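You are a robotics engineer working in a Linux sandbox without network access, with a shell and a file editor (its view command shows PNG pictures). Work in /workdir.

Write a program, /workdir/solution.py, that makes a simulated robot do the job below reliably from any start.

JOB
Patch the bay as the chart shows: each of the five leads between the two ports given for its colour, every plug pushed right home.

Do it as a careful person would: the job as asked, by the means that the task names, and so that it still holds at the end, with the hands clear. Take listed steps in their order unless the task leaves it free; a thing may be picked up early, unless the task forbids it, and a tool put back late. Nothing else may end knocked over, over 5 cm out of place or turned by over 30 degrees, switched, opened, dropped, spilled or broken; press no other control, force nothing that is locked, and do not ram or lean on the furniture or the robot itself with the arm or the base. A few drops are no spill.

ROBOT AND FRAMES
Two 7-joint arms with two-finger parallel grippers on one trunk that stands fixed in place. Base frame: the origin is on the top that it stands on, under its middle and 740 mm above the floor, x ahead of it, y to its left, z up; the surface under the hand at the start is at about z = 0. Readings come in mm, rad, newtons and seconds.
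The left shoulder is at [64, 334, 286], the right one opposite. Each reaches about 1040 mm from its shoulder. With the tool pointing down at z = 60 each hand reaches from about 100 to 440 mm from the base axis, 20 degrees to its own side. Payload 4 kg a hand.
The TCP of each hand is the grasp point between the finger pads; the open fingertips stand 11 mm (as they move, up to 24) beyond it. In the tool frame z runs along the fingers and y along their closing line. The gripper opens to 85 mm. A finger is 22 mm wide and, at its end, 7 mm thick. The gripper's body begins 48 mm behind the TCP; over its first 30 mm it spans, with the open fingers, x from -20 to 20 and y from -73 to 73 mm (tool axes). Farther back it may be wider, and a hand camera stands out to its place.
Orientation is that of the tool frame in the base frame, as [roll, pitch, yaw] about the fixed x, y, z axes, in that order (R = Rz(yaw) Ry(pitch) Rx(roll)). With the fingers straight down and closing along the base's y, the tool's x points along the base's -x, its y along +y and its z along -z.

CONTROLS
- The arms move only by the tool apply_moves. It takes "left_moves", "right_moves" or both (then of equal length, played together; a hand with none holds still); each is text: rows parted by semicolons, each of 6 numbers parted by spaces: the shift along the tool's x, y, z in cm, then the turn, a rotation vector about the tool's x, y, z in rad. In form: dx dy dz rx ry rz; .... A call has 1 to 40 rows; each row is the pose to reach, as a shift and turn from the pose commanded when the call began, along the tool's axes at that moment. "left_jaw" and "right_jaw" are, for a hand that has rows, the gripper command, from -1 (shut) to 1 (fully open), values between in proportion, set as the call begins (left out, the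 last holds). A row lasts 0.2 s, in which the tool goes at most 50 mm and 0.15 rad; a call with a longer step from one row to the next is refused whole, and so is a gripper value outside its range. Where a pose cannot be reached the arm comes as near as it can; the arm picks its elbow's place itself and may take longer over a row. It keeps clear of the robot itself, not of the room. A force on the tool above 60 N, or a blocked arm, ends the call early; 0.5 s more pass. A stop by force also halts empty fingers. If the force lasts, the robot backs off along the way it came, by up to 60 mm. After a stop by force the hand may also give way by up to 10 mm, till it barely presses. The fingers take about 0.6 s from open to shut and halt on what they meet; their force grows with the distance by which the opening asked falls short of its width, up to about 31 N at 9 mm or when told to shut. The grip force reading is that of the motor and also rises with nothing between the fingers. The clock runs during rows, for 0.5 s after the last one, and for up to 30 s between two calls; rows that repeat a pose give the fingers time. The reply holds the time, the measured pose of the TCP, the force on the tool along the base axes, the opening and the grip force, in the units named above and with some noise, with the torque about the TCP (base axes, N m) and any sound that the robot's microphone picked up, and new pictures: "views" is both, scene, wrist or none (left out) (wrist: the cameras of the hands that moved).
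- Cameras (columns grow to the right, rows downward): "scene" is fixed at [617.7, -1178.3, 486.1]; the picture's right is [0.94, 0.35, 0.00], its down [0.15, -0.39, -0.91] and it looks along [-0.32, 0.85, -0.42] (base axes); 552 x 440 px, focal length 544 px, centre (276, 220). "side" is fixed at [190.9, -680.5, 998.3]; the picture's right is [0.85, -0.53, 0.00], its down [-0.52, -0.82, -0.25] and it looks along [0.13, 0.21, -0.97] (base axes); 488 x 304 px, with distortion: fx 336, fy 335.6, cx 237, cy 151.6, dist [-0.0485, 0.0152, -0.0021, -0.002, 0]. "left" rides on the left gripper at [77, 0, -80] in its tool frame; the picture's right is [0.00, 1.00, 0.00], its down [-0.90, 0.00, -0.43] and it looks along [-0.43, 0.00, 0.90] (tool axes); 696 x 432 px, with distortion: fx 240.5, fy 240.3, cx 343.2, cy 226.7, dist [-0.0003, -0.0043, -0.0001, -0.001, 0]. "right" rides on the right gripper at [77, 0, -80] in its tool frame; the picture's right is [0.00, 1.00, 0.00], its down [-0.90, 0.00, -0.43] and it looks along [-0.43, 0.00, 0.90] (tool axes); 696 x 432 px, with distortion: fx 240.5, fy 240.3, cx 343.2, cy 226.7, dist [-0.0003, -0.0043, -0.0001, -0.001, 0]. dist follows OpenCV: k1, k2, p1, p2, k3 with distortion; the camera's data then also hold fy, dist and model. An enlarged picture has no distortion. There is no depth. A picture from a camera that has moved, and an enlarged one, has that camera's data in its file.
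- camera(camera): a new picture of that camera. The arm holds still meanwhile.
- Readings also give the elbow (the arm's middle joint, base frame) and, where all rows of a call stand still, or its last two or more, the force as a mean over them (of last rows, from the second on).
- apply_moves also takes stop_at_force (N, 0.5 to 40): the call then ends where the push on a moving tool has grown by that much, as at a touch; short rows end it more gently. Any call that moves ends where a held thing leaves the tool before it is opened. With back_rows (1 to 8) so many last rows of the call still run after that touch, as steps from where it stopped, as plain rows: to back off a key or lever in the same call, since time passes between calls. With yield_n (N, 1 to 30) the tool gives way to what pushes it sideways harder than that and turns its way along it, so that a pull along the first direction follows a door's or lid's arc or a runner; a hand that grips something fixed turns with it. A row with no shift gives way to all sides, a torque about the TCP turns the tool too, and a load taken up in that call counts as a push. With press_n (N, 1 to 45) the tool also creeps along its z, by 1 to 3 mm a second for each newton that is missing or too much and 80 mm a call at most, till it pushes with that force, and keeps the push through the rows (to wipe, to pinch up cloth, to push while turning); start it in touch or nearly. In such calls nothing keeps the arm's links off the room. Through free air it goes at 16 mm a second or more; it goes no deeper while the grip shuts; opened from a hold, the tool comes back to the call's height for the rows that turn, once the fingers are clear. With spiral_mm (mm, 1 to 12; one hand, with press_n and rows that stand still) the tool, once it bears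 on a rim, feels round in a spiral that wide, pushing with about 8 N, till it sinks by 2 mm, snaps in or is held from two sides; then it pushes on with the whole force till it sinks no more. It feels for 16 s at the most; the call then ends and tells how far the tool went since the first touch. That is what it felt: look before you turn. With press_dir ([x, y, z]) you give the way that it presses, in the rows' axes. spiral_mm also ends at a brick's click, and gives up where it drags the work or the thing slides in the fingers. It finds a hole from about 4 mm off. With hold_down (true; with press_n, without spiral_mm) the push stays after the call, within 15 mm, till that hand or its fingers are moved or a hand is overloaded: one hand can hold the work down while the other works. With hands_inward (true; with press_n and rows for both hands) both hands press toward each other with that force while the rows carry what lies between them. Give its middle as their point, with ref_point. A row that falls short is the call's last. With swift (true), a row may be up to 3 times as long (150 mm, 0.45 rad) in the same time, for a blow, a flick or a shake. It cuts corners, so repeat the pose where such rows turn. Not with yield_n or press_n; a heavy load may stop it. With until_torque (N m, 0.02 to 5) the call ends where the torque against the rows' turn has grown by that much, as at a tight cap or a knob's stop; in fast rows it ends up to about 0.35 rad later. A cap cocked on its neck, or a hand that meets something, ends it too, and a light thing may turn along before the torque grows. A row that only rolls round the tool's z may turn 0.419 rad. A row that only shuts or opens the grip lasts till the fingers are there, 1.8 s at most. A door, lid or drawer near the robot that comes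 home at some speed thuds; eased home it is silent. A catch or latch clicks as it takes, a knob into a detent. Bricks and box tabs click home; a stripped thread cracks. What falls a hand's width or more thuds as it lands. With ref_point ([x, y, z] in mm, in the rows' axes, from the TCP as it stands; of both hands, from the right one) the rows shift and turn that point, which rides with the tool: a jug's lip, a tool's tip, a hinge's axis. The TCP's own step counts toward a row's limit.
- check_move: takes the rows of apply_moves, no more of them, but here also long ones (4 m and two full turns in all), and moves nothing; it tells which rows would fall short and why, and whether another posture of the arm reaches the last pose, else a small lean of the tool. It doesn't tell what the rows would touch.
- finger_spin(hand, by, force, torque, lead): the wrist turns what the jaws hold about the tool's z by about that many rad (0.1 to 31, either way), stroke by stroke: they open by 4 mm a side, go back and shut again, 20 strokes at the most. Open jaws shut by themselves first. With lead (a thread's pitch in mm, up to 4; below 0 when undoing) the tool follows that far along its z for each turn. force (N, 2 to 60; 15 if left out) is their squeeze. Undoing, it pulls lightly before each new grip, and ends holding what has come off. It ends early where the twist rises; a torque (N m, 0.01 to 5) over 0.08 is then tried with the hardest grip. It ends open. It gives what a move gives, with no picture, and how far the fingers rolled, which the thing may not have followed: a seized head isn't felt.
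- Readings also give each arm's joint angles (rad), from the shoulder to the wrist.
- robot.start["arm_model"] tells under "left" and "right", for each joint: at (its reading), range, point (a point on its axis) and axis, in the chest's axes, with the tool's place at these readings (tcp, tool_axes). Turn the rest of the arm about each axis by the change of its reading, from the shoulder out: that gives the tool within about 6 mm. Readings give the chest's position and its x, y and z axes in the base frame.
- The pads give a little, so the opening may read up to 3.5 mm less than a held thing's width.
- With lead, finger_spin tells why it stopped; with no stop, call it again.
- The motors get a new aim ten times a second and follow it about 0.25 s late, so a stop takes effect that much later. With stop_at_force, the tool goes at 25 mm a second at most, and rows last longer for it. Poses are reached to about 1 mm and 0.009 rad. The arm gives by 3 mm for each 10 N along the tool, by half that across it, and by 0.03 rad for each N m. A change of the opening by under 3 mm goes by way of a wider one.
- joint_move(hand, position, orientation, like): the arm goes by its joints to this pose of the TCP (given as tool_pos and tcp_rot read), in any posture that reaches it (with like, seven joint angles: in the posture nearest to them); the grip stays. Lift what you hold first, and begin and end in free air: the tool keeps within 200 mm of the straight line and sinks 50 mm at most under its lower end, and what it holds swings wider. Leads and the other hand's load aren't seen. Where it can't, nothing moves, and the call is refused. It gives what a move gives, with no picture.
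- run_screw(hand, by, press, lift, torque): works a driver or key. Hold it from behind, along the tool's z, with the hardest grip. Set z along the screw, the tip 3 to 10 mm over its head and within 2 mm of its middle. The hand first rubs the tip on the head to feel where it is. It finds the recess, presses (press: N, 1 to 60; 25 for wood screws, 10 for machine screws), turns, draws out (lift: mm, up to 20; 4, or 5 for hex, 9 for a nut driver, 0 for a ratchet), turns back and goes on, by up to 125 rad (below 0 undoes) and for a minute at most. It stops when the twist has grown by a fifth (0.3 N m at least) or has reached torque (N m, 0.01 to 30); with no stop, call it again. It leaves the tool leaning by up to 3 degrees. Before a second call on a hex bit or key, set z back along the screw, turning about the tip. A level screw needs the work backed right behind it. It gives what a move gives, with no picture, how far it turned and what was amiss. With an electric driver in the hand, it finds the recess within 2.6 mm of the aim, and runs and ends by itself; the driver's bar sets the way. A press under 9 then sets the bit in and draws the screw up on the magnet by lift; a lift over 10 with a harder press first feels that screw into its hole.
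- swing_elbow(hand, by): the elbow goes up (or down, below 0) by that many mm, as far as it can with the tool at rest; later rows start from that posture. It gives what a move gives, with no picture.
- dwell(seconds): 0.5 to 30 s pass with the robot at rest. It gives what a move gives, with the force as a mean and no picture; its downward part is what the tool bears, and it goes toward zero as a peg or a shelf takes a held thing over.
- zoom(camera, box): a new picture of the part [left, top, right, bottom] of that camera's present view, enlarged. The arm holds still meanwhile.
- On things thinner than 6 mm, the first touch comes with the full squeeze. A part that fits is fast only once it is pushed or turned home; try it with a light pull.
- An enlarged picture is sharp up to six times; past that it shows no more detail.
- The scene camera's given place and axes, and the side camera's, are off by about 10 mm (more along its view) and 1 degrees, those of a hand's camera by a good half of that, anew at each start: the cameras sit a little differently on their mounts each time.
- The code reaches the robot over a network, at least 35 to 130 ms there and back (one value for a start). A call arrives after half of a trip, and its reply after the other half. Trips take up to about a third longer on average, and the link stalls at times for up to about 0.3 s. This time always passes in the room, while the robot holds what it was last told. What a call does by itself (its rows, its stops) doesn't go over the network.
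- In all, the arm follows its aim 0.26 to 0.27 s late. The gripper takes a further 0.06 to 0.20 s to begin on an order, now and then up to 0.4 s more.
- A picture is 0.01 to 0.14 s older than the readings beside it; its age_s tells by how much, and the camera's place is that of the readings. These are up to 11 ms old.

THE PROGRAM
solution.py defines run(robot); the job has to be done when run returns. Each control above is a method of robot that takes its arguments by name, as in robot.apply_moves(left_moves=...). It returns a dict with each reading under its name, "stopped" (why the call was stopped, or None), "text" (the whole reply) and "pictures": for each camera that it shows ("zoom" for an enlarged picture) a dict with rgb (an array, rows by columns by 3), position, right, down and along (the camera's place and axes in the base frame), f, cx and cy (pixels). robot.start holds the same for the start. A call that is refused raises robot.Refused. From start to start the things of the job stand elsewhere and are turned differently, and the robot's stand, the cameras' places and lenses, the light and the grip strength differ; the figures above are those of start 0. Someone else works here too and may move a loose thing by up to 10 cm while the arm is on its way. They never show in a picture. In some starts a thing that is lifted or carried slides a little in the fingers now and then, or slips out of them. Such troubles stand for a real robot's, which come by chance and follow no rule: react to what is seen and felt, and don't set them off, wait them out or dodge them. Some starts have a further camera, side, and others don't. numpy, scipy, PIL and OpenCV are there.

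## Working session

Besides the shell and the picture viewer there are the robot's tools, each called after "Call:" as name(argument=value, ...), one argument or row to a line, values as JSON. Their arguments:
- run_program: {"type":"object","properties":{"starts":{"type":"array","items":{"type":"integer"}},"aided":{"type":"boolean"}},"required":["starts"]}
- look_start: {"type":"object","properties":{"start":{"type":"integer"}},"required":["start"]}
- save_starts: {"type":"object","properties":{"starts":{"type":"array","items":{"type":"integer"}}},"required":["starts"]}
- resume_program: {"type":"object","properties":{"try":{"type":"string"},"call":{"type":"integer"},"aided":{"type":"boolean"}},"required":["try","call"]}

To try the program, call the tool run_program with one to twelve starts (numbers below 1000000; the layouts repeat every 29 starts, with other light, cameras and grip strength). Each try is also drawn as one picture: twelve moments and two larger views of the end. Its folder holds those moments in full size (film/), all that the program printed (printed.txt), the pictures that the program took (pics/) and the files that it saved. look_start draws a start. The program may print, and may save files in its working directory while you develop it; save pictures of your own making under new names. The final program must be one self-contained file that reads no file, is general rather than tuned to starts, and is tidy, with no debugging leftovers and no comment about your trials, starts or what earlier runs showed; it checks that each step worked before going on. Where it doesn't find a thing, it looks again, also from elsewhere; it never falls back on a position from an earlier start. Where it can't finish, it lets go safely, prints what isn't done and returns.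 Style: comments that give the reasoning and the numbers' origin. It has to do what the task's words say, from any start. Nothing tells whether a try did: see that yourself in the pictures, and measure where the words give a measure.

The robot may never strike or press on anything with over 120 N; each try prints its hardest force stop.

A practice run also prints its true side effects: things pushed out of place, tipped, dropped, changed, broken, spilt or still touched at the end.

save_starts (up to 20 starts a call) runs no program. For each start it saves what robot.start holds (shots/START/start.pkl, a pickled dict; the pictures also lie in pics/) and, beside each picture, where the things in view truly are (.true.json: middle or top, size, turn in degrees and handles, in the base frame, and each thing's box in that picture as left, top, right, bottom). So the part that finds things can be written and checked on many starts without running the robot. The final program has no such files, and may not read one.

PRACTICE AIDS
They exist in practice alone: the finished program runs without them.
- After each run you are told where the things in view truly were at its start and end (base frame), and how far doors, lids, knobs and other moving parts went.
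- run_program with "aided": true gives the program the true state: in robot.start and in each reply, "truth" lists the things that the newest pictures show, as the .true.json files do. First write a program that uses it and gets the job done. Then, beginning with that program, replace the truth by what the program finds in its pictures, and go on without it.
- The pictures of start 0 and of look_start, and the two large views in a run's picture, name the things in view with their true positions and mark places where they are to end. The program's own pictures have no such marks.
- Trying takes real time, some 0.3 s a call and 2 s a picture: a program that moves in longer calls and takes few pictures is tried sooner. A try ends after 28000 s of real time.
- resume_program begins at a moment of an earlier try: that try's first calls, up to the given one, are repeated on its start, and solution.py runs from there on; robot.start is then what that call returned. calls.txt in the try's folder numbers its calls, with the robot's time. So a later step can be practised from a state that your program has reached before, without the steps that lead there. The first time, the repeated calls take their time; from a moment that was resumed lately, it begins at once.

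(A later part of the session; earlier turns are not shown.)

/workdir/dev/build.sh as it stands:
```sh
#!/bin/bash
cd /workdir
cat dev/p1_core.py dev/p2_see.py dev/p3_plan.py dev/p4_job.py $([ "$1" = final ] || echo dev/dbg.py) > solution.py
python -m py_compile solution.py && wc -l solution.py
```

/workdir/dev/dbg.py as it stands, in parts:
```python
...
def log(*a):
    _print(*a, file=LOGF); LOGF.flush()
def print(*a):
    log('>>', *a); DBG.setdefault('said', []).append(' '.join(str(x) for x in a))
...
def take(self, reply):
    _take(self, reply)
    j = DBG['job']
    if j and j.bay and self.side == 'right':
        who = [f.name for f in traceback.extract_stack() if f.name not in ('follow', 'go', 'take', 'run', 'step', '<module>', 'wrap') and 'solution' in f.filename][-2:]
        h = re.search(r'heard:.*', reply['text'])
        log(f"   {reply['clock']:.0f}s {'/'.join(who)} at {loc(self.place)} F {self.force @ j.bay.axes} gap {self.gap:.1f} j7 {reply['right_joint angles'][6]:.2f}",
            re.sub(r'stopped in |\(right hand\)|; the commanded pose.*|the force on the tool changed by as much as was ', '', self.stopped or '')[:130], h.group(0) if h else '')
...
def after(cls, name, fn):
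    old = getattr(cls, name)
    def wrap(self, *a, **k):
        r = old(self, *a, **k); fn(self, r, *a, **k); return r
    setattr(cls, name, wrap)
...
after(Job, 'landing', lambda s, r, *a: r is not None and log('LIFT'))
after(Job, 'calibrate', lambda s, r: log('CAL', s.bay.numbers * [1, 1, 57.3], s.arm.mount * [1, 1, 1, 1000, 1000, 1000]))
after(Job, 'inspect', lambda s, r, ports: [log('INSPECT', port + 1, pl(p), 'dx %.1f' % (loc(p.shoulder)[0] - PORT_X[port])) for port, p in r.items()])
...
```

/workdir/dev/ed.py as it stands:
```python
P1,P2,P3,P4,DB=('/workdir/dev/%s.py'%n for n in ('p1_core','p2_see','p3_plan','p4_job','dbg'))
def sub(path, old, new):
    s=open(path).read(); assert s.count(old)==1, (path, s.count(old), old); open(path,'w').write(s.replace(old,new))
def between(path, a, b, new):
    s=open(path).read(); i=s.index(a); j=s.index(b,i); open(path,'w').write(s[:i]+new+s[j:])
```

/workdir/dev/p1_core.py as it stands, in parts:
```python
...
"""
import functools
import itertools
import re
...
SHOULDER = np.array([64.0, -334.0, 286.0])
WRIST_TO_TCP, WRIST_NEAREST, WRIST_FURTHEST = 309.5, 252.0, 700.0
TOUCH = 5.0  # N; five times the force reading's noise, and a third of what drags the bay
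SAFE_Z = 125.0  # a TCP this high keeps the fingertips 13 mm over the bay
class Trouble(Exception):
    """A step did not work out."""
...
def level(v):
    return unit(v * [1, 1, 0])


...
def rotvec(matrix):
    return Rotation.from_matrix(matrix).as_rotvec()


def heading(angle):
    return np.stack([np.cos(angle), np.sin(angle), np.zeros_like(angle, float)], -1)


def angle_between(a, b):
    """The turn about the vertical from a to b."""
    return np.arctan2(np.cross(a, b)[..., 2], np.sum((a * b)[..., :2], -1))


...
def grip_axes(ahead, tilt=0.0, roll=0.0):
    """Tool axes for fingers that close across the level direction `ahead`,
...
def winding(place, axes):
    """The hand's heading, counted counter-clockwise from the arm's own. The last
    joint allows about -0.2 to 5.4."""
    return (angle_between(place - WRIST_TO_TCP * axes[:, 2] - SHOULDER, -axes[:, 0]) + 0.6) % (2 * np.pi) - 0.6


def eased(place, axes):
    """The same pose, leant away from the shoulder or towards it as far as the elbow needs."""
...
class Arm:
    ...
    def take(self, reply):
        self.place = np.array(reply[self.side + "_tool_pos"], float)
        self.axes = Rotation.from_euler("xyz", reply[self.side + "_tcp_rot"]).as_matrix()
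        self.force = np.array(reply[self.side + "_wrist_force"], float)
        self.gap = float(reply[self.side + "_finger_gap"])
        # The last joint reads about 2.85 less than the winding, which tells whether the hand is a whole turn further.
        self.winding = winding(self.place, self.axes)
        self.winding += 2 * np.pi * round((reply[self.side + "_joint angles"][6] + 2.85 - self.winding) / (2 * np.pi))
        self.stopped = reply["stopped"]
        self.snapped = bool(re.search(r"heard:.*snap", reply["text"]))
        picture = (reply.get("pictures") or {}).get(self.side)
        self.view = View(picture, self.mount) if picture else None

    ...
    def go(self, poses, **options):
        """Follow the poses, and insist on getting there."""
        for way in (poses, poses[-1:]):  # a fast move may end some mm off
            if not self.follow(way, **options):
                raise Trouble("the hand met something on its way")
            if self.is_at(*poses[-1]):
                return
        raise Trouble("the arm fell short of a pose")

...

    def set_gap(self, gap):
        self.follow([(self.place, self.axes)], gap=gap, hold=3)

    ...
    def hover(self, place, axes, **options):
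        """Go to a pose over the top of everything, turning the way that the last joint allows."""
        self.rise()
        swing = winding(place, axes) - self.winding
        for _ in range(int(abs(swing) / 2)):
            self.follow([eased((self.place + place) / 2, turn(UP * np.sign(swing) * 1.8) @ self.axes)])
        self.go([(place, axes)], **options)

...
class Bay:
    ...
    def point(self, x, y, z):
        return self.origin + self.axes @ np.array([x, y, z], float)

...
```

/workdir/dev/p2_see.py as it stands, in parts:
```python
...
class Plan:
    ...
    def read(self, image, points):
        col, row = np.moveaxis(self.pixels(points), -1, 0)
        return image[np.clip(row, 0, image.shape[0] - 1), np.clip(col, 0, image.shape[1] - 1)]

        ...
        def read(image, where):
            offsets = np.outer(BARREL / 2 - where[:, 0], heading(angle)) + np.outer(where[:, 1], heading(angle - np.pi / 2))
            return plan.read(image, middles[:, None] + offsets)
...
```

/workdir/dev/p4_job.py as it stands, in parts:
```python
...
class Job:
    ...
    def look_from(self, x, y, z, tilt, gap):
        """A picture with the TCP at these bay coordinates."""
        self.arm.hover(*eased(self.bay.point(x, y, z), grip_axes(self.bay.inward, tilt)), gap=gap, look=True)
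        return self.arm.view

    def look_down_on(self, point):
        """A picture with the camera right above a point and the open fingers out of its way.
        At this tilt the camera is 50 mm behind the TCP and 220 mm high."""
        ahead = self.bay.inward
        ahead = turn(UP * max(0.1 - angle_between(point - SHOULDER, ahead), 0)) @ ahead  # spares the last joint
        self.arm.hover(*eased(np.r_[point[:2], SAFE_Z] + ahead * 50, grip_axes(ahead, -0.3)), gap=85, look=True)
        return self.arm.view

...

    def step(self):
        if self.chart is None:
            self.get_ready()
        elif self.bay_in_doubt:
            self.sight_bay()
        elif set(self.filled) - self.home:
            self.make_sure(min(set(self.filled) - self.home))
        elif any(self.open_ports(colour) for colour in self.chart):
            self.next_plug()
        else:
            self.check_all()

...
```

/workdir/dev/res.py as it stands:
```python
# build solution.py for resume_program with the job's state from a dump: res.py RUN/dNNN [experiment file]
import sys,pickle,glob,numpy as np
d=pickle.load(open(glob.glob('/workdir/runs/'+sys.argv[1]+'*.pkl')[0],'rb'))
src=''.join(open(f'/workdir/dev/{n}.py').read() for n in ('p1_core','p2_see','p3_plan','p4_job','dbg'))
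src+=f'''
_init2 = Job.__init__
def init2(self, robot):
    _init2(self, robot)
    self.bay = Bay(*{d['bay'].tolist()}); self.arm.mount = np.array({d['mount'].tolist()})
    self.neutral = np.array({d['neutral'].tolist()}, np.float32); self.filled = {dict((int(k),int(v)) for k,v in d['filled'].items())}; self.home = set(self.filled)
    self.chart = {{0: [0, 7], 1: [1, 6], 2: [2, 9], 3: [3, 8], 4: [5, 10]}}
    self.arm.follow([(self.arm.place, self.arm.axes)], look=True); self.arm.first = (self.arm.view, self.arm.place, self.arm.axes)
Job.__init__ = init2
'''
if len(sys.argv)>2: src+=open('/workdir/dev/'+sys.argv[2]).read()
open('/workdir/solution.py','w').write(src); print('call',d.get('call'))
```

```bash
cd /workdir; python - <<'EOF'
import pickle,glob,numpy as np
np.set_printoptions(suppress=True,precision=2,linewidth=200)
for f in sorted(glob.glob('shots/*/start.pkl'),key=lambda s:int(s.split('/')[1]))[:29]:
    d=pickle.load(open(f,'rb')); print(f.split('/')[1],np.array(d['right_joint angles']),np.round(d['right_tool_pos']),np.round(d['right_elbow']))
EOF
```

```text
0 [ 0.29  0.31  0.9   1.64 -0.25  1.31 -2.49] [ 436. -478.  295.] [ 189. -299.  686.]
1 [-0.42  0.27  0.32  1.44 -0.09  1.45 -2.4 ] [ 396. -590.  342.] [ 163. -383.  693.]
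2 [-0.23  0.14  0.45  1.52 -0.06  1.49 -2.46] [ 365. -543.  368.] [ 120. -349.  702.]
3 [ 0.5   0.29  1.15  1.53 -0.27  1.49 -2.49] [ 429. -462.  352.] [ 175. -277.  688.]
4 [-0.04  0.3   0.72  1.32 -0.2   1.59 -2.41] [ 428. -549.  381.] [ 189. -343.  690.]
5 [-0.2   0.2   0.47  1.55 -0.09  1.42 -2.47] [ 390. -541.  339.] [ 146. -353.  697.]
6 [ 0.05  0.5   0.78  1.33 -0.35  1.45 -2.44] [ 509. -525.  301.] [ 268. -328.  651.]
7 [-0.21  0.29  0.48  1.57 -0.13  1.31 -2.43] [ 412. -555.  299.] [ 176. -364.  689.]
8 [ 0.1   0.29  0.8   1.4  -0.21  1.54 -2.46] [ 435. -516.  366.] [ 184. -322.  690.]
9 [-0.02  0.13  0.54  1.64 -0.07  1.39 -2.57] [ 380. -499.  336.] [ 114. -340.  705.]
10 [ 0.09  0.16  0.64  1.67 -0.1   1.34 -2.57] [ 392. -490.  320.] [ 129. -330.  699.]
11 [ 0.17  0.31  0.81  1.44 -0.22  1.48 -2.5 ] [ 447. -496.  347.] [ 190. -318.  684.]
12 [ 0.42  0.3   1.04  1.56 -0.26  1.43 -2.5 ] [ 436. -466.  331.] [ 183. -284.  684.]
13 [ 0.47  0.24  1.1   1.51 -0.22  1.52 -2.52] [ 419. -467.  367.] [ 159. -287.  692.]
14 [ 0.21  0.27  0.83  1.53 -0.2   1.43 -2.51] [ 431. -493.  335.] [ 177. -312.  689.]
15 [ 0.46  0.23  1.09  1.52 -0.2   1.51 -2.51] [ 413. -472.  364.] [ 156. -293.  697.]
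16 [-0.54  0.37  0.23  1.42 -0.08  1.37 -2.37] [ 414. -621.  305.] [ 187. -412.  678.]
17 [-0.49  0.41  0.36  1.3  -0.14  1.46 -2.31] [ 421. -641.  325.] [ 207. -416.  673.]
18 [ 0.09  0.3   0.79  1.33 -0.21  1.6  -2.47] [ 439. -515.  385.] [ 185. -325.  688.]
19 [-0.43  0.35  0.32  1.41 -0.11  1.41 -2.39] [ 420. -604.  319.] [ 192. -398.  679.]
20 [ 0.82  0.37  1.52  1.65 -0.38  1.48 -2.4 ] [ 413. -427.  335.] [ 177. -221.  676.]
21 [-0.2   0.07  0.42  1.64 -0.03  1.43 -2.52] [ 349. -517.  353.] [  91. -343.  704.]
22 [-0.32  0.34  0.41  1.46 -0.14  1.37 -2.41] [ 426. -581.  309.] [ 193. -378.  680.]
23 [ 0.07  0.41  0.8   1.32 -0.29  1.52 -2.44] [ 477. -525.  342.] [ 233. -326.  673.]
24 [ 0.07  0.13  0.63  1.58 -0.08  1.46 -2.58] [ 386. -494.  358.] [ 115. -334.  704.]
25 [ 0.51  0.21  1.11  1.58 -0.18  1.47 -2.54] [ 406. -466.  354.] [ 144. -294.  697.]
26 [ 0.04  0.44  0.81  1.33 -0.31  1.5  -2.4 ] [ 480. -538.  331.] [ 243. -331.  662.]
27 [ 0.53  0.3   1.16  1.54 -0.28  1.48 -2.5 ] [ 433. -454.  347.] [ 176. -272.  685.]
28 [-0.61  0.39  0.15  1.47 -0.06  1.29 -2.38] [ 410. -631.  279.] [ 186. -426.  678.]
```

```bash
cd /workdir; cat > dev/exp7.py <<'EOF'
def _run(robot):
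    job=Job(robot); arm,bay=job.arm,job.bay
    def say(tag,r):
        arm.take(r); log(tag, r['clock'], np.round(r['right_joint angles'],2).tolist(), r['right_elbow'], 'offset %.2f'%(arm.winding-r['right_joint angles'][6]), r['text'][:200] if tag!='dwell' else '')
    job.look_from(-40,-30,270,-0.25,22)
    say('dwell',robot.dwell(seconds=0.5))
    for like in ([0.29,0.31,0.9,1.64,-0.25,1.31,-2.49],[0.82,0.37,1.52,1.65,-0.38,1.48,-2.4],[-0.61,0.39,0.15,1.47,-0.06,1.29,-2.38],[1.2,0.4,1.6,1.8,-0.4,1.3,-2.0],[0.5,0.3,0.7,1.9,-0.25,1.0,-2.0]):
        job.look_from(-40,-30,270,-0.25,22)
        try:
            say('jm',robot.joint_move(hand='right',position=arm.place.tolist(),orientation=Rotation.from_matrix(arm.axes).as_euler('xyz').tolist(),like=like))
        except robot.Refused as e: log('refused',e)
        try: job.look_down_on(bay.point(-150,-50,40))
        except Trouble as t: log(t)
        say('dwell',robot.dwell(seconds=0.5))
        job.look_from(-40,-30,270,-0.25,22)
        say('dwell',robot.dwell(seconds=0.5))
EOF
python dev/res.py 016_start97/d004 exp7.py; sed -n 250,262p runs/016_start97/calls.txt
```

```text
call 12
250 745.5 s apply_moves
251 750.2 s apply_moves
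252 752.0 s apply_moves
253 755.1 s apply_moves
254 756.6 s apply_moves
255 758.5 s apply_moves
256 759.3 s apply_moves
257 761.2 s apply_moves
258 763.1 s apply_moves
259 763.9 s apply_moves
260 766.0 s apply_moves
261 767.8 s apply_moves
262 768.6 s apply_moves
```

Call:
resume_program(
  try="015_start97",
  call=234,
)

```text
start 97: the program ran to its end; ended at 766 s after 33 calls; force stops 0; side effects: none; picture: runs/017_start97/film.png
truly, at the start (base frame, mm): red patch lead middle [195.0, -448.0, 6.0]; red plug middle [227.0, -332.0, 7.0], turned 170.0 degrees; red plug middle [270.0, -343.0, 7.0], turned 143.0 degrees; yellow patch lead middle [414.0, -601.0, 3.0]; yellow plug middle [516.0, -521.0, 7.0], turned -62.0 degrees; yellow plug middle [537.0, -562.0, 7.0], turned -62.0 degrees; green patch lead middle [156.0, -178.0, 3.0]; green plug middle [238.0, -79.0, 7.0], turned -50.0 degrees; green plug middle [268.0, -114.0, 7.0], turned -50.0 degrees; blue patch lead middle [327.0, -566.0, 3.0]; blue plug middle [388.0, -452.0, 7.0], turned -38.0 degrees; blue plug middle [424.0, -480.0, 7.0], turned -38.0 degrees; purple patch lead middle [251.0, -504.0, 3.0]; purple plug middle [332.0, -404.0, 7.0], turned -45.0 degrees; purple plug middle [357.0, -433.0, 7.0], turned -48.0 degrees; patch chart middle [588.0, -123.0, 166.0], turned -45.0 degrees
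truly, at the end (base frame, mm): red patch lead middle [306.0, -356.0, 29.0]; red plug middle [277.0, -195.0, 40.0], turned -45.0 degrees; red plug middle [470.0, -385.0, 40.0], turned 135.0 degrees; yellow patch lead middle [294.0, -373.0, 21.0]; yellow plug middle [304.0, -221.0, 40.0], turned -44.0 degrees; yellow plug middle [444.0, -359.0, 40.0], turned -45.0 degrees; green patch lead middle [258.0, -414.0, 11.0]; green plug middle [329.0, -248.0, 40.0], turned -45.0 degrees; green plug middle [355.0, -578.0, 7.0], turned -140.0 degrees; blue patch lead middle [353.0, -428.0, 22.0]; blue plug middle [356.0, -273.0, 40.0], turned -44.0 degrees; blue plug middle [496.0, -411.0, 40.0], turned -45.0 degrees; purple patch lead middle [386.0, -457.0, 25.0]; purple plug middle [409.0, -325.0, 40.0], turned -45.0 degrees; purple plug middle [548.0, -464.0, 40.0], turned -45.0 degrees; patch bay middle [470.0, -298.0, 44.0], turned -45.0 degrees
```

```bash
cd /workdir; cut -c1-260 runs/017_start97/log.txt
```

```text
   711s _run/init2 at [-34.3 -30.5 270. ] F [0.  0.1 0.2] gap 22.1 j7 -2.66  
   712s look_from/hover at [-39.3 -31.2 270. ] F [ 0.3 -0.6  0. ] gap 22.1 j7 -2.67  
   713s _run/say at [-39.2 -31.1 269.9] F [0.5 0.1 0.6] gap 22.1 j7 -2.67  
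dwell 712.8 [2.68, -0.26, 2.45, 1.78, 0.3, 1.38, -2.67] [159.9, -361.6, 692.4] offset 3.30 
   714s look_from/hover at [-40.1 -30.7 271.1] F [0.1 0.1 1.1] gap 22.1 j7 -2.67  
   720s _run/say at [-40.1 -30.8 271.5] F [ 0.1 -0.1 -0.1] gap 22.1 j7 -2.35  
jm 719.6 [0.73, 0.25, 0.73, 1.78, 0.02, 1.35, -2.35] [144.5, -264.3, 692.0] offset 2.98 clock: 719.6
left_tool_pos: [375.1, 171.6, 424.2]
left_tcp_rot: [-3.115, -0.002, 3.107]
left_wrist_force: [-0.2, -1.0, -0.1]
left_wrist_torque: [0.01, 0.01, -0.03]
left_finger_gap: 85.3
left_grip_forc
   721s look_down_on/hover at [-150.5   -1.5  124.1] F [ 0.9 -0.1  0.2] gap 85.1 j7 -2.57  
   722s _run/say at [-150.2   -1.3  124.4] F [ 0.7 -0.7  0. ] gap 85.1 j7 -2.57  
dwell 722.4 [0.9, 0.47, 0.6, 2.07, -0.15, 0.96, -2.57] [185.4, -183.1, 658.8] offset 2.88 
   724s look_from/hover at [-38.4 -30.3 272.5] F [ 0.3 -0.   0.3] gap 21.5 j7 -2.35  
   725s _run/say at [-38.6 -30.1 272.2] F [0.1 0.1 0. ] gap 21.5 j7 -2.35  
dwell 725.2 [0.71, 0.25, 0.72, 1.78, 0.01, 1.35, -2.35] [147.8, -264.7, 689.5] offset 2.98 
   726s look_from/hover at [-40.7 -29.7 269.6] F [ 0.4 -0.1 -0.5] gap 21.5 j7 -2.35  
   728s _run/say at [-40.7 -29.8 269.7] F [ 0.1 -0.   0. ] gap 21.5 j7 -2.10  
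jm 728.4 [1.05, 0.39, 1.25, 1.79, -0.17, 1.37, -2.1] [151.1, -191.2, 671.4] offset 2.73 clock: 728.4
left_tool_pos: [375.2, 171.6, 424.2]
left_tcp_rot: [-3.116, -0.004, 3.105]
left_wrist_force: [0.4, -0.5, 0.6]
left_wrist_torque: [0.06, -0.01, -0.01]
left_finger_gap: 85.3
left_grip_force
   730s look_down_on/hover at [-149.2    1.4  124.4] F [-0.4  0.2  0. ] gap 85.1 j7 -2.24  
   731s _run/say at [-148.9    1.4  124.7] F [-0.2 -0.6 -0.3] gap 85.1 j7 -2.24  
dwell 731.2 [1.2, 0.63, 1.07, 2.07, -0.42, 1.05, -2.24] [156.0, -97.3, 624.0] offset 2.54 
   733s look_from/hover at [-40.5 -33.8 270.1] F [ 0.1  0.1 -0.1] gap 22.0 j7 -2.12  
   734s _run/say at [-40.8 -33.5 269.9] F [-0.4  0.1 -0.7] gap 22.0 j7 -2.12  
dwell 734.0 [1.06, 0.38, 1.25, 1.8, -0.15, 1.36, -2.12] [145.8, -193.9, 675.9] offset 2.75 
   735s look_from/hover at [-39.7 -29.2 270. ] F [-1.2  0.4  0. ] gap 22.0 j7 -2.11  
   740s _run/say at [-39.9 -28.9 269.9] F [0.4 1.  0.2] gap 22.0 j7 -2.62  
jm 739.7 [-0.09, 0.24, -0.29, 1.76, 0.21, 1.37, -2.62] [155.8, -344.7, 697.1] offset 3.25 clock: 739.7
left_tool_pos: [375.2, 171.6, 424.1]
left_tcp_rot: [-3.115, -0.002, 3.107]
left_wrist_force: [-0.5, -0.3, -0.1]
left_wrist_torque: [-0.01, -0.07, 0.02]
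left_finger_gap: 85.3
left_grip_for
   742s look_down_on/hover at [-150.6    0.4  126.2] F [-0.4  0.5 -0.5] gap 84.7 j7 -3.01  
   742s _run/say at [-150.4    0.1  126.2] F [0.7 0.3 0.3] gap 84.7 j7 -3.01  
dwell 742.5 [0.3, 0.44, -0.22, 2.04, 0.21, 0.97, -3.01] [233.7, -284.9, 666.2] offset 3.32 
   744s look_from/hover at [-39.5 -32.1 270.5] F [ 0.4 -0.6 -0.2] gap 22.5 j7 -2.56  
   745s _run/say at [-39.8 -32.  270.1] F [-0.8  0.1 -0.8] gap 22.5 j7 -2.56  
dwell 745.3 [0.09, 0.22, -0.06, 1.76, 0.16, 1.36, -2.56] [152.0, -326.1, 695.9] offset 3.19 
   746s look_from/hover at [-39.1 -29.2 269.3] F [-0.  -0.3  0.7] gap 22.5 j7 -2.56  
   751s _run/say at [-38.9 -28.9 269.5] F [ 1.1 -0.3 -0.4] gap 22.5 j7 -1.95  
jm 751.0 [1.11, 0.52, 1.45, 1.78, -0.28, 1.41, -1.95] [165.2, -143.7, 649.6] offset 2.57 clock: 751.0
left_tool_pos: [375.2, 171.6, 424.2]
left_tcp_rot: [-3.115, -0.004, 3.105]
left_wrist_force: [-0.3, -0.4, 0.6]
left_wrist_torque: [0.03, 0.03, 0.03]
left_finger_gap: 85.3
left_grip_force:
   753s look_down_on/hover at [-150.2   -3.7  126. ] F [ 0.3  0.1 -0.1] gap 85.2 j7 -2.06  
   754s _run/say at [-149.9   -3.5  126.3] F [ 0.1 -0.1  0. ] gap 85.2 j7 -2.06  
dwell 753.8 [1.29, 0.73, 1.28, 2.09, -0.55, 1.12, -2.06] [150.0, -58.3, 597.7] offset 2.37 
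   756s look_from/hover at [-39.7 -27.1 268.9] F [-0.2  0.1  0.2] gap 22.0 j7 -1.95  
   757s _run/say at [-40.  -27.  268.7] F [0.4 0.8 0. ] gap 22.0 j7 -1.95  
dwell 756.6 [1.12, 0.52, 1.45, 1.79, -0.29, 1.41, -1.95] [163.0, -142.3, 649.9] offset 2.57 
   758s look_from/hover at [-39.9 -29.7 270. ] F [ 0.4 -0.1 -0.1] gap 22.0 j7 -1.95  
   760s _run/say at [-39.8 -29.9 270.2] F [ 0.7 -0.4 -0.7] gap 22.0 j7 -2.34  
jm 760.1 [0.74, 0.26, 0.76, 1.78, 0.0, 1.35, -2.34] [149.3, -260.6, 691.0] offset 2.97 clock: 760.1
left_tool_pos: [375.1, 171.6, 424.2]
left_tcp_rot: [-3.115, -0.002, 3.105]
left_wrist_force: [-0.1, -0.7, 0.2]
left_wrist_torque: [0.04, 0.03, -0.01]
left_finger_gap: 85.3
left_grip_force
   762s look_down_on/hover at [-150.2   -2.3  124.2] F [-0.5 -0.2 -0.9] gap 85.0 j7 -2.57  
   763s _run/say at [-149.9   -2.3  124.5] F [-0.6  0.1  0.3] gap 85.0 j7 -2.56  
dwell 762.9 [0.92, 0.48, 0.63, 2.07, -0.16, 0.96, -2.56] [185.8, -177.9, 658.6] offset 2.86 
   765s look_from/hover at [-40.7 -28.8 270. ] F [ 0.   0.4 -0.4] gap 21.8 j7 -2.35  
   766s _run/say at [-40.7 -28.8 270. ] F [-0.6 -0.7 -0.9] gap 21.8 j7 -2.35  
dwell 765.8 [0.74, 0.26, 0.75, 1.78, 0.01, 1.34, -2.35] [142.9, -263.1, 692.0] offset 2.97 
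```

```bash
cd /workdir; cat > /tmp/e1.py <<'EOF'
exec(open('/workdir/dev/ed.py').read())
sub(P1,'''TOUCH = 5.0''','''POSTURE = np.array([0.8, 0.33, 1.05, 1.7, -0.15, 1.4, -2.8])  # as at the start, with the hand straight out; the elbow 90 mm inwards
TOUCH = 5.0''')
between(P1,'        # The last joint reads about','        self.stopped =','''        self.elbow, self.joints = np.array(reply[self.side + "_elbow"]), np.array(reply[self.side + "_joint angles"])
        self.winding = winding(self.place, self.axes)  # the last joint tells whether the hand is a whole turn further
        self.winding += 2 * np.pi * round((self.joints[6] - POSTURE[6] - self.winding) / (2 * np.pi))
''')
between(P1,'            if self.is_at(*poses[-1]):','    def set_gap','''            if self.is_at(*poses[-1], slack=5 if "look" in options else 1):  # a picture knows where it was taken
                return
        raise Trouble("the arm fell short of a pose")

    def is_at(self, place, axes, slack=1):
        """The arm stops short without a word where it would meet the robot's body."""
        return np.linalg.norm(self.place - place) < 6 * slack and np.linalg.norm(rotvec(self.axes.T @ axes)) < 0.06 * slack

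    def is_twisted(self):
        """The elbow wanders as the hand goes round in loops, and takes the other joints towards their limits."""
        outwards = level(self.place - WRIST_TO_TCP * self.axes[:, 2] - SHOULDER)
        return self.joints[1] < 0 or not 30 < np.cross(outwards, self.elbow - SHOULDER)[2] < 190

    def untwist(self):
        like = POSTURE + np.r_[angle_between(heading(0), self.place - SHOULDER), np.zeros(5), winding(self.place, self.axes)]
        self.take(self.robot.joint_move(hand=self.side, position=self.place.tolist(), like=like.tolist(),
                                        orientation=Rotation.from_matrix(self.axes).as_euler("xyz").tolist()))

''')
sub(P4,'''    def step(self):
        if self.chart is None:''','''    def step(self):
        if self.bay and self.arm.is_twisted():  # high up and clear of the chart, as the hand may swing meanwhile
            self.arm.hover(*eased(self.bay.point(0, -60, 300), grip_axes(self.bay.inward)))
            with contextlib.suppress(self.arm.robot.Refused):
                self.arm.untwist()
        if self.chart is None:''')
sub(P1,'import functools\n','import contextlib\nimport functools\n')
sub(DB,'''j7 {reply['right_joint angles'][6]:.2f}",''','''j7 {reply['right_joint angles'][6]:.2f} el {np.cross(level(self.place - WRIST_TO_TCP * self.axes[:, 2] - SHOULDER), self.elbow - SHOULDER)[2]:.0f} q2 {self.joints[1]:.1f}",''')
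sub(DB,"after(Job, 'calibrate'","after(Arm, 'untwist', lambda s, r: log('UNTWIST', s.joints.round(2).tolist()))\nafter(Job, 'calibrate'")
EOF
python /tmp/e1.py; dev/build.sh
```

```text
1640 solution.py
```

Call:
run_program(
  starts=[126,141,118,128,125,138,144,120,133,135],
)

```text
start 126: the program ran to its end; ended at 766 s after 233 calls; force stops 0; side effects: none; picture: runs/018_start126/film.png
truly, at the start (base frame, mm): red patch lead middle [195.0, -448.0, 6.0]; red plug middle [227.0, -332.0, 7.0], turned 170.0 degrees; red plug middle [270.0, -343.0, 7.0], turned 143.0 degrees; yellow patch lead middle [414.0, -601.0, 3.0]; yellow plug middle [516.0, -521.0, 7.0], turned -62.0 degrees; yellow plug middle [537.0, -562.0, 7.0], turned -62.0 degrees; green patch lead middle [156.0, -178.0, 3.0]; green plug middle [238.0, -79.0, 7.0], turned -50.0 degrees; green plug middle [268.0, -114.0, 7.0], turned -50.0 degrees; blue patch lead middle [327.0, -566.0, 3.0]; blue plug middle [388.0, -452.0, 7.0], turned -38.0 degrees; blue plug middle [424.0, -480.0, 7.0], turned -38.0 degrees; purple patch lead middle [251.0, -504.0, 3.0]; purple plug middle [332.0, -404.0, 7.0], turned -45.0 degrees; purple plug middle [357.0, -433.0, 7.0], turned -48.0 degrees; patch chart middle [588.0, -123.0, 166.0], turned -45.0 degrees
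truly, at the end (base frame, mm): red patch lead middle [313.0, -357.0, 31.0]; red plug middle [274.0, -200.0, 40.0], turned -44.0 degrees; red plug middle [469.0, -388.0, 40.0], turned 136.0 degrees; yellow patch lead middle [293.0, -376.0, 22.0]; yellow plug middle [301.0, -225.0, 40.0], turned -44.0 degrees; yellow plug middle [443.0, -362.0, 40.0], turned -44.0 degrees; green patch lead middle [350.0, -410.0, 28.0]; green plug middle [328.0, -251.0, 40.0], turned -44.0 degrees; green plug middle [522.0, -439.0, 40.0], turned -45.0 degrees; blue patch lead middle [347.0, -428.0, 18.0]; blue plug middle [354.0, -277.0, 40.0], turned -44.0 degrees; blue plug middle [496.0, -413.0, 40.0], turned -44.0 degrees; purple patch lead middle [398.0, -479.0, 20.0]; purple plug middle [408.0, -328.0, 40.0], turned -44.0 degrees; purple plug middle [549.0, -465.0, 40.0], turned -44.0 degrees; patch bay middle [468.0, -300.0, 44.0], turned -44.0 degrees
moving a yellow plug | done: all ten plugs are home

start 141: the program ran to its end; ended at 802 s after 257 calls; force stops 0; side effects: none; picture: runs/018_start141/film.png
truly, at the start (base frame, mm): red patch lead middle [232.0, -435.0, 3.0]; red plug middle [316.0, -337.0, 7.0], turned -51.0 degrees; red plug middle [345.0, -372.0, 7.0], turned -51.0 degrees; yellow patch lead middle [399.0, -625.0, 5.0]; yellow plug middle [508.0, -571.0, 7.0], turned -74.0 degrees; yellow plug middle [523.0, -581.0, 7.0], turned -66.0 degrees; green patch lead middle [152.0, -422.0, 3.0]; green plug middle [211.0, -307.0, 7.0], turned -37.0 degrees; green plug middle [248.0, -335.0, 7.0], turned -37.0 degrees; blue patch lead middle [389.0, -604.0, 4.0]; blue plug middle [468.0, -499.0, 7.0], turned -46.0 degrees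; blue plug middle [473.0, -517.0, 7.0], turned -30.0 degrees; purple patch lead middle [343.0, -541.0, 3.0]; purple plug middle [386.0, -419.0, 7.0], turned -30.0 degrees; purple plug middle [426.0, -442.0, 7.0], turned -30.0 degrees; patch bay middle [522.0, -325.0, 44.0], turned -43.0 degrees
truly, at the end (base frame, mm): red patch lead middle [359.0, -390.0, 21.0]; red plug middle [328.0, -225.0, 40.0], turned -43.0 degrees; red plug middle [524.0, -411.0, 40.0], turned -44.0 degrees; yellow patch lead middle [346.0, -399.0, 20.0]; yellow plug middle [354.0, -250.0, 40.0], turned -43.0 degrees; yellow plug middle [497.0, -386.0, 40.0], turned -44.0 degrees; green patch lead middle [412.0, -444.0, 30.0]; green plug middle [381.0, -276.0, 40.0], turned -43.0 degrees; green plug middle [578.0, -462.0, 40.0], turned -44.0 degrees; blue patch lead middle [404.0, -454.0, 26.0]; blue plug middle [551.0, -436.0, 40.0], turned 137.0 degrees; blue plug middle [408.0, -301.0, 40.0], turned -43.0 degrees; purple patch lead middle [454.0, -503.0, 20.0]; purple plug middle [462.0, -352.0, 40.0], turned -43.0 degrees; purple plug middle [605.0, -487.0, 40.0], turned -44.0 degrees; patch bay middle [522.0, -324.0, 44.0], turned -43.0 degrees
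moving a yellow plug | moving a blue plug | fingers came down on something | moving a blue plug | done: all ten plugs are home

start 118: the program ran to its end; ended at 674 s after 218 calls; force stops 0; side effects: none; picture: runs/018_start118/film.png
truly, at the start (base frame, mm): red patch lead middle [252.0, -501.0, 4.0]; red plug middle [291.0, -378.0, 7.0], turned -29.0 degrees; red plug middle [331.0, -399.0, 7.0], turned -28.0 degrees; yellow patch lead middle [503.0, -688.0, 3.0]; yellow plug middle [504.0, -559.0, 7.0], turned -11.0 degrees; yellow plug middle [549.0, -567.0, 7.0], turned -11.0 degrees; green patch lead middle [146.0, -419.0, 3.0]; green plug middle [227.0, -319.0, 7.0], turned -49.0 degrees; green plug middle [257.0, -353.0, 7.0], turned -49.0 degrees; blue patch lead middle [369.0, -592.0, 3.0]; blue plug middle [435.0, -481.0, 7.0], turned -41.0 degrees; blue plug middle [470.0, -511.0, 7.0], turned -41.0 degrees; purple patch lead middle [283.0, -510.0, 5.0]; purple plug middle [383.0, -416.0, 7.0], turned -56.0 degrees; purple plug middle [400.0, -473.0, 7.0], turned -56.0 degrees; patch chart middle [641.0, -217.0, 166.0], turned -45.0 degrees
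truly, at the end (base frame, mm): red patch lead middle [323.0, -369.0, 19.0]; red plug middle [291.0, -204.0, 40.0], turned -43.0 degrees; red plug middle [486.0, -392.0, 40.0], turned -44.0 degrees; yellow patch lead middle [308.0, -380.0, 21.0]; yellow plug middle [318.0, -230.0, 40.0], turned -44.0 degrees; yellow plug middle [459.0, -367.0, 40.0], turned -44.0 degrees; green patch lead middle [373.0, -423.0, 25.0]; green plug middle [344.0, -256.0, 40.0], turned -44.0 degrees; green plug middle [539.0, -444.0, 40.0], turned -45.0 degrees; blue patch lead middle [362.0, -431.0, 18.0]; blue plug middle [371.0, -281.0, 40.0], turned -44.0 degrees; blue plug middle [513.0, -418.0, 40.0], turned -44.0 degrees; purple patch lead middle [416.0, -484.0, 21.0]; purple plug middle [424.0, -333.0, 40.0], turned -44.0 degrees; purple plug middle [566.0, -469.0, 40.0], turned -44.0 degrees; patch bay middle [485.0, -305.0, 44.0], turned -44.0 degrees
done: all ten plugs are home

start 128: the program ran to its end; ended at 952 s after 309 calls; force stops 0; side effects: none; picture: runs/018_start128/film.png
truly, at the start (base frame, mm): red patch lead middle [296.0, -459.0, 8.0]; red plug middle [347.0, -342.0, 7.0], turned 160.0 degrees; red plug middle [383.0, -373.0, 7.0], turned 129.0 degrees; yellow patch lead middle [423.0, -606.0, 3.0]; yellow plug middle [534.0, -543.0, 7.0], turned -72.0 degrees; yellow plug middle [551.0, -586.0, 7.0], turned -72.0 degrees; green patch lead middle [203.0, -429.0, 3.0]; green plug middle [216.0, -300.0, 7.0], turned -14.0 degrees; green plug middle [255.0, -314.0, 7.0], turned -15.0 degrees; blue patch lead middle [330.0, -598.0, 4.0]; blue plug middle [408.0, -493.0, 7.0], turned -46.0 degrees; blue plug middle [434.0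, -526.0, 7.0], turned -46.0 degrees; purple patch lead middle [315.0, -488.0, 3.0]; purple plug middle [398.0, -389.0, 7.0], turned -50.0 degrees; purple plug middle [428.0, -424.0, 7.0], turned -50.0 degrees; patch chart middle [653.0, -207.0, 166.0], turned -44.0 degrees
truly, at the end (base frame, mm): red patch lead middle [373.0, -392.0, 28.0]; red plug middle [338.0, -236.0, 40.0], turned 136.0 degrees; red plug middle [534.0, -422.0, 40.0], turned 136.0 degrees; yellow patch lead middle [358.0, -414.0, 23.0]; yellow plug middle [365.0, -262.0, 40.0], turned -43.0 degrees; yellow plug middle [507.0, -398.0, 40.0], turned -44.0 degrees; green patch lead middle [421.0, -453.0, 27.0]; green plug middle [392.0, -287.0, 40.0], turned -43.0 degrees; green plug middle [588.0, -473.0, 40.0], turned -44.0 degrees; blue patch lead middle [411.0, -463.0, 20.0]; blue plug middle [419.0, -312.0, 40.0], turned -44.0 degrees; blue plug middle [561.0, -448.0, 40.0], turned -44.0 degrees; purple patch lead middle [465.0, -514.0, 19.0]; purple plug middle [473.0, -363.0, 40.0], turned -43.0 degrees; purple plug middle [615.0, -499.0, 40.0], turned -44.0 degrees; patch bay middle [533.0, -335.0, 44.0], turned -44.0 degrees
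moving a blue plug | moving a blue plug | moving a blue plug | moving a blue plug | fingers came down on something | done: all ten plugs are home

start 125: the program ran to its end; ended at 706 s after 214 calls; force stops 0; side effects: none; picture: runs/018_start125/film.png
truly, at the start (base frame, mm): red patch lead middle [252.0, -425.0, 3.0]; red plug middle [310.0, -310.0, 7.0], turned -37.0 degrees; red plug middle [347.0, -338.0, 7.0], turned -37.0 degrees; yellow patch lead middle [429.0, -689.0, 3.0]; yellow plug middle [501.0, -581.0, 7.0], turned -44.0 degrees; yellow plug middle [534.0, -613.0, 7.0], turned -44.0 degrees; green patch lead middle [189.0, -384.0, 3.0]; green plug middle [204.0, -256.0, 7.0], turned -17.0 degrees; green plug middle [248.0, -269.0, 7.0], turned -17.0 degrees; blue patch lead middle [348.0, -583.0, 6.0]; blue plug middle [447.0, -504.0, 7.0], turned 132.0 degrees; blue plug middle [467.0, -555.0, 7.0], turned 96.0 degrees; purple patch lead middle [309.0, -482.0, 3.0]; purple plug middle [399.0, -388.0, 7.0], turned -53.0 degrees; purple plug middle [425.0, -427.0, 7.0], turned -54.0 degrees; patch bay middle [504.0, -332.0, 44.0], turned -46.0 degrees
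truly, at the end (base frame, mm): red patch lead middle [337.0, -390.0, 21.0]; red plug middle [314.0, -224.0, 40.0], turned -46.0 degrees; red plug middle [501.0, -419.0, 40.0], turned -47.0 degrees; yellow patch lead middle [323.0, -399.0, 21.0]; yellow plug middle [340.0, -250.0, 40.0], turned -46.0 degrees; yellow plug middle [476.0, -393.0, 40.0], turned -46.0 degrees; green patch lead middle [387.0, -444.0, 25.0]; green plug middle [365.0, -277.0, 40.0], turned -46.0 degrees; green plug middle [552.0, -473.0, 40.0], turned -47.0 degrees; blue patch lead middle [380.0, -455.0, 26.0]; blue plug middle [391.0, -304.0, 40.0], turned 134.0 degrees; blue plug middle [527.0, -446.0, 40.0], turned -46.0 degrees; purple patch lead middle [427.0, -508.0, 19.0]; purple plug middle [442.0, -357.0, 40.0], turned -46.0 degrees; purple plug middle [578.0, -500.0, 40.0], turned -47.0 degrees; patch bay middle [504.0, -332.0, 44.0], turned -46.0 degrees
done: all ten plugs are home

start 138: the program ran to its end; ended at 641 s after 213 calls; force stops 0; side effects: none; picture: runs/018_start138/film.png
truly, at the start (base frame, mm): red patch lead middle [268.0, -491.0, 5.0]; red plug middle [294.0, -369.0, 7.0], turned -22.0 degrees; red plug middle [325.0, -374.0, 7.0], turned -19.0 degrees; yellow patch lead middle [449.0, -714.0, 3.0]; yellow plug middle [476.0, -588.0, 7.0], turned -22.0 degrees; yellow plug middle [518.0, -605.0, 7.0], turned -22.0 degrees; green patch lead middle [201.0, -367.0, 3.0]; green plug middle [221.0, -240.0, 7.0], turned -19.0 degrees; green plug middle [264.0, -255.0, 7.0], turned -19.0 degrees; blue patch lead middle [339.0, -584.0, 3.0]; blue plug middle [416.0, -481.0, 7.0], turned -47.0 degrees; blue plug middle [447.0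, -514.0, 7.0], turned -47.0 degrees; purple patch lead middle [314.0, -508.0, 3.0]; purple plug middle [390.0, -398.0, 7.0], turned -43.0 degrees; purple plug middle [414.0, -436.0, 7.0], turned -39.0 degrees; patch bay middle [506.0, -333.0, 44.0], turned -45.0 degrees
truly, at the end (base frame, mm): red patch lead middle [340.0, -396.0, 23.0]; red plug middle [313.0, -230.0, 40.0], turned -44.0 degrees; red plug middle [506.0, -420.0, 40.0], turned -45.0 degrees; yellow patch lead middle [329.0, -407.0, 22.0]; yellow plug middle [339.0, -256.0, 40.0], turned -44.0 degrees; yellow plug middle [480.0, -394.0, 40.0], turned -45.0 degrees; green patch lead middle [391.0, -448.0, 28.0]; green plug middle [366.0, -282.0, 40.0], turned -44.0 degrees; green plug middle [559.0, -472.0, 40.0], turned -45.0 degrees; blue patch lead middle [396.0, -468.0, 22.0]; blue plug middle [392.0, -308.0, 40.0], turned -44.0 degrees; blue plug middle [533.0, -446.0, 40.0], turned -44.0 degrees; purple patch lead middle [429.0, -498.0, 22.0]; purple plug middle [445.0, -360.0, 40.0], turned -45.0 degrees; purple plug middle [585.0, -498.0, 40.0], turned -45.0 degrees; patch bay middle [506.0, -333.0, 44.0], turned -45.0 degrees
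done: all ten plugs are home

start 144: the program ran to its end; ended at 767 s after 240 calls; force stops 0; side effects: none; picture: runs/018_start144/film.png
truly, at the start (base frame, mm): red patch lead middle [285.0, -488.0, 3.0]; red plug middle [350.0, -372.0, 7.0], turned -38.0 degrees; red plug middle [377.0, -404.0, 7.0], turned -37.0 degrees; yellow patch lead middle [549.0, -706.0, 3.0]; yellow plug middle [609.0, -592.0, 7.0], turned -38.0 degrees; yellow plug middle [645.0, -620.0, 7.0], turned -38.0 degrees; green patch lead middle [237.0, -423.0, 3.0]; green plug middle [292.0, -307.0, 7.0], turned -36.0 degrees; green plug middle [329.0, -334.0, 7.0], turned -36.0 degrees; blue patch lead middle [363.0, -619.0, 3.0]; blue plug middle [449.0, -523.0, 7.0], turned -52.0 degrees; blue plug middle [478.0, -560.0, 7.0], turned -52.0 degrees; purple patch lead middle [330.0, -513.0, 7.0]; purple plug middle [405.0, -417.0, 7.0], turned 145.0 degrees; purple plug middle [436.0, -441.0, 7.0], turned 121.0 degrees; patch bay middle [549.0, -358.0, 44.0], turned -44.0 degrees
truly, at the end (base frame, mm): red patch lead middle [383.0, -423.0, 22.0]; red plug middle [355.0, -258.0, 40.0], turned -43.0 degrees; red plug middle [550.0, -446.0, 40.0], turned -44.0 degrees; yellow patch lead middle [372.0, -434.0, 21.0]; yellow plug middle [382.0, -284.0, 40.0], turned -44.0 degrees; yellow plug middle [523.0, -421.0, 40.0], turned -44.0 degrees; green patch lead middle [442.0, -478.0, 25.0]; green plug middle [408.0, -309.0, 40.0], turned -47.0 degrees; green plug middle [603.0, -497.0, 40.0], turned -44.0 degrees; blue patch lead middle [427.0, -485.0, 19.0]; blue plug middle [435.0, -335.0, 40.0], turned -44.0 degrees; blue plug middle [577.0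, -471.0, 40.0], turned -44.0 degrees; purple patch lead middle [480.0, -522.0, 27.0]; purple plug middle [488.0, -386.0, 40.0], turned -44.0 degrees; purple plug middle [630.0, -523.0, 40.0], turned 136.0 degrees; patch bay middle [549.0, -358.0, 44.0], turned -44.0 degrees
done: all ten plugs are home

start 120: the program ran to its end; ended at 846 s after 266 calls; force stops 0; side effects: none; picture: runs/018_start120/film.png
truly, at the start (base frame, mm): red patch lead middle [233.0, -425.0, 4.0]; red plug middle [319.0, -330.0, 7.0], turned -51.0 degrees; red plug middle [348.0, -366.0, 7.0], turned -53.0 degrees; yellow patch lead middle [517.0, -662.0, 3.0]; yellow plug middle [571.0, -545.0, 7.0], turned -35.0 degrees; yellow plug middle [608.0, -571.0, 7.0], turned -35.0 degrees; green patch lead middle [165.0, -417.0, 5.0]; green plug middle [208.0, -294.0, 7.0], turned -28.0 degrees; green plug middle [248.0, -319.0, 7.0], turned -30.0 degrees; blue patch lead middle [371.0, -595.0, 3.0]; blue plug middle [437.0, -484.0, 7.0], turned -41.0 degrees; blue plug middle [471.0, -514.0, 7.0], turned -41.0 degrees; purple patch lead middle [303.0, -510.0, 3.0]; purple plug middle [373.0, -401.0, 7.0], turned -43.0 degrees; purple plug middle [407.0, -432.0, 7.0], turned -43.0 degrees; patch chart middle [650.0, -197.0, 166.0], turned -45.0 degrees
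truly, at the end (base frame, mm): red patch lead middle [325.0, -357.0, 21.0]; red plug middle [294.0, -193.0, 40.0], turned -42.0 degrees; red plug middle [492.0, -377.0, 40.0], turned -44.0 degrees; yellow patch lead middle [315.0, -370.0, 20.0]; yellow plug middle [321.0, -218.0, 40.0], turned -43.0 degrees; yellow plug middle [464.0, -353.0, 40.0], turned -43.0 degrees; green patch lead middle [378.0, -408.0, 26.0]; green plug middle [349.0, -243.0, 40.0], turned -43.0 degrees; green plug middle [546.0, -428.0, 40.0], turned -43.0 degrees; blue patch lead middle [369.0, -419.0, 19.0]; blue plug middle [376.0, -268.0, 40.0], turned -43.0 degrees; blue plug middle [519.0, -402.0, 40.0], turned -43.0 degrees; purple patch lead middle [425.0, -470.0, 21.0]; purple plug middle [430.0, -318.0, 40.0], turned -43.0 degrees; purple plug middle [574.0, -453.0, 40.0], turned -43.0 degrees; patch bay middle [490.0, -290.0, 44.0], turned -43.0 degrees
bay is not where it was | lead could not be taken all way | bay is not where it was | done: all ten plugs are home

start 133: the program ran to its end; ended at 795 s after 244 calls; force stops 0; side effects: none; picture: runs/018_start133/film.png
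truly, at the start (base frame, mm): red patch lead middle [257.0, -529.0, 3.0]; red plug middle [327.0, -420.0, 7.0], turned -43.0 degrees; red plug middle [361.0, -452.0, 7.0], turned -43.0 degrees; yellow patch lead middle [455.0, -645.0, 6.0]; yellow plug middle [574.0, -603.0, 7.0], turned -77.0 degrees; yellow plug middle [586.0, -644.0, 7.0], turned -83.0 degrees; green patch lead middle [210.0, -380.0, 3.0]; green plug middle [246.0, -257.0, 7.0], turned -26.0 degrees; green plug middle [287.0, -277.0, 7.0], turned -26.0 degrees; blue patch lead middle [423.0, -636.0, 4.0]; blue plug middle [486.0, -531.0, 7.0], turned -45.0 degrees; blue plug middle [526.0, -550.0, 7.0], turned -45.0 degrees; purple patch lead middle [363.0, -590.0, 3.0]; purple plug middle [406.0, -469.0, 7.0], turned -30.0 degrees; purple plug middle [446.0, -492.0, 7.0], turned -30.0 degrees; patch bay middle [508.0, -320.0, 44.0], turned -43.0 degrees
truly, at the end (base frame, mm): red patch lead middle [343.0, -383.0, 20.0]; red plug middle [314.0, -220.0, 40.0], turned -43.0 degrees; red plug middle [510.0, -407.0, 40.0], turned -44.0 degrees; yellow patch lead middle [333.0, -396.0, 20.0]; yellow plug middle [341.0, -246.0, 40.0], turned -43.0 degrees; yellow plug middle [483.0, -381.0, 40.0], turned -44.0 degrees; green patch lead middle [399.0, -437.0, 21.0]; green plug middle [368.0, -271.0, 40.0], turned -43.0 degrees; green plug middle [564.0, -457.0, 40.0], turned -44.0 degrees; blue patch lead middle [433.0, -439.0, 31.0]; blue plug middle [394.0, -297.0, 40.0], turned 137.0 degrees; blue plug middle [537.0, -432.0, 40.0], turned 137.0 degrees; purple patch lead middle [441.0, -498.0, 19.0]; purple plug middle [448.0, -348.0, 40.0], turned -43.0 degrees; purple plug middle [591.0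, -483.0, 40.0], turned -44.0 degrees; patch bay middle [508.0, -319.0, 44.0], turned -44.0 degrees
moving a blue plug | moving a blue plug | done: all ten plugs are home

start 135: the program ran to its end; ended at 785 s after 219 calls; force stops 0; side effects: none; picture: runs/018_start135/film.png
truly, at the start (base frame, mm): red patch lead middle [205.0, -406.0, 3.0]; red plug middle [311.0, -332.0, 7.0], turned -65.0 degrees; red plug middle [330.0, -373.0, 7.0], turned -65.0 degrees; yellow patch lead middle [418.0, -608.0, 3.0]; yellow plug middle [523.0, -533.0, 7.0], turned -65.0 degrees; yellow plug middle [543.0, -575.0, 7.0], turned -65.0 degrees; green patch lead middle [199.0, -216.0, 3.0]; green plug middle [279.0, -115.0, 7.0], turned -49.0 degrees; green plug middle [309.0, -149.0, 7.0], turned -49.0 degrees; blue patch lead middle [366.0, -545.0, 3.0]; blue plug middle [460.0, -458.0, 7.0], turned -54.0 degrees; blue plug middle [486.0, -497.0, 7.0], turned -59.0 degrees; purple patch lead middle [286.0, -536.0, 4.0]; purple plug middle [367.0, -435.0, 7.0], turned -46.0 degrees; purple plug middle [390.0, -464.0, 7.0], turned -47.0 degrees; patch chart middle [636.0, -183.0, 166.0], turned -43.0 degrees
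truly, at the end (base frame, mm): red patch lead middle [360.0, -407.0, 21.0]; red plug middle [336.0, -240.0, 40.0], turned -45.0 degrees; red plug middle [524.0, -434.0, 40.0], turned -46.0 degrees; yellow patch lead middle [348.0, -416.0, 20.0]; yellow plug middle [362.0, -266.0, 40.0], turned -45.0 degrees; yellow plug middle [499.0, -407.0, 40.0], turned -46.0 degrees; green patch lead middle [410.0, -460.0, 28.0]; green plug middle [387.0, -293.0, 40.0], turned -45.0 degrees; green plug middle [577.0, -487.0, 40.0], turned -46.0 degrees; blue patch lead middle [401.0, -470.0, 19.0]; blue plug middle [413.0, -319.0, 40.0], turned -45.0 degrees; blue plug middle [551.0, -460.0, 40.0], turned -46.0 degrees; purple patch lead middle [451.0, -523.0, 20.0]; purple plug middle [465.0, -372.0, 40.0], turned -45.0 degrees; purple plug middle [602.0, -514.0, 40.0], turned -46.0 degrees; patch bay middle [526.0, -346.0, 44.0], turned -46.0 degrees
done: all ten plugs are home
```

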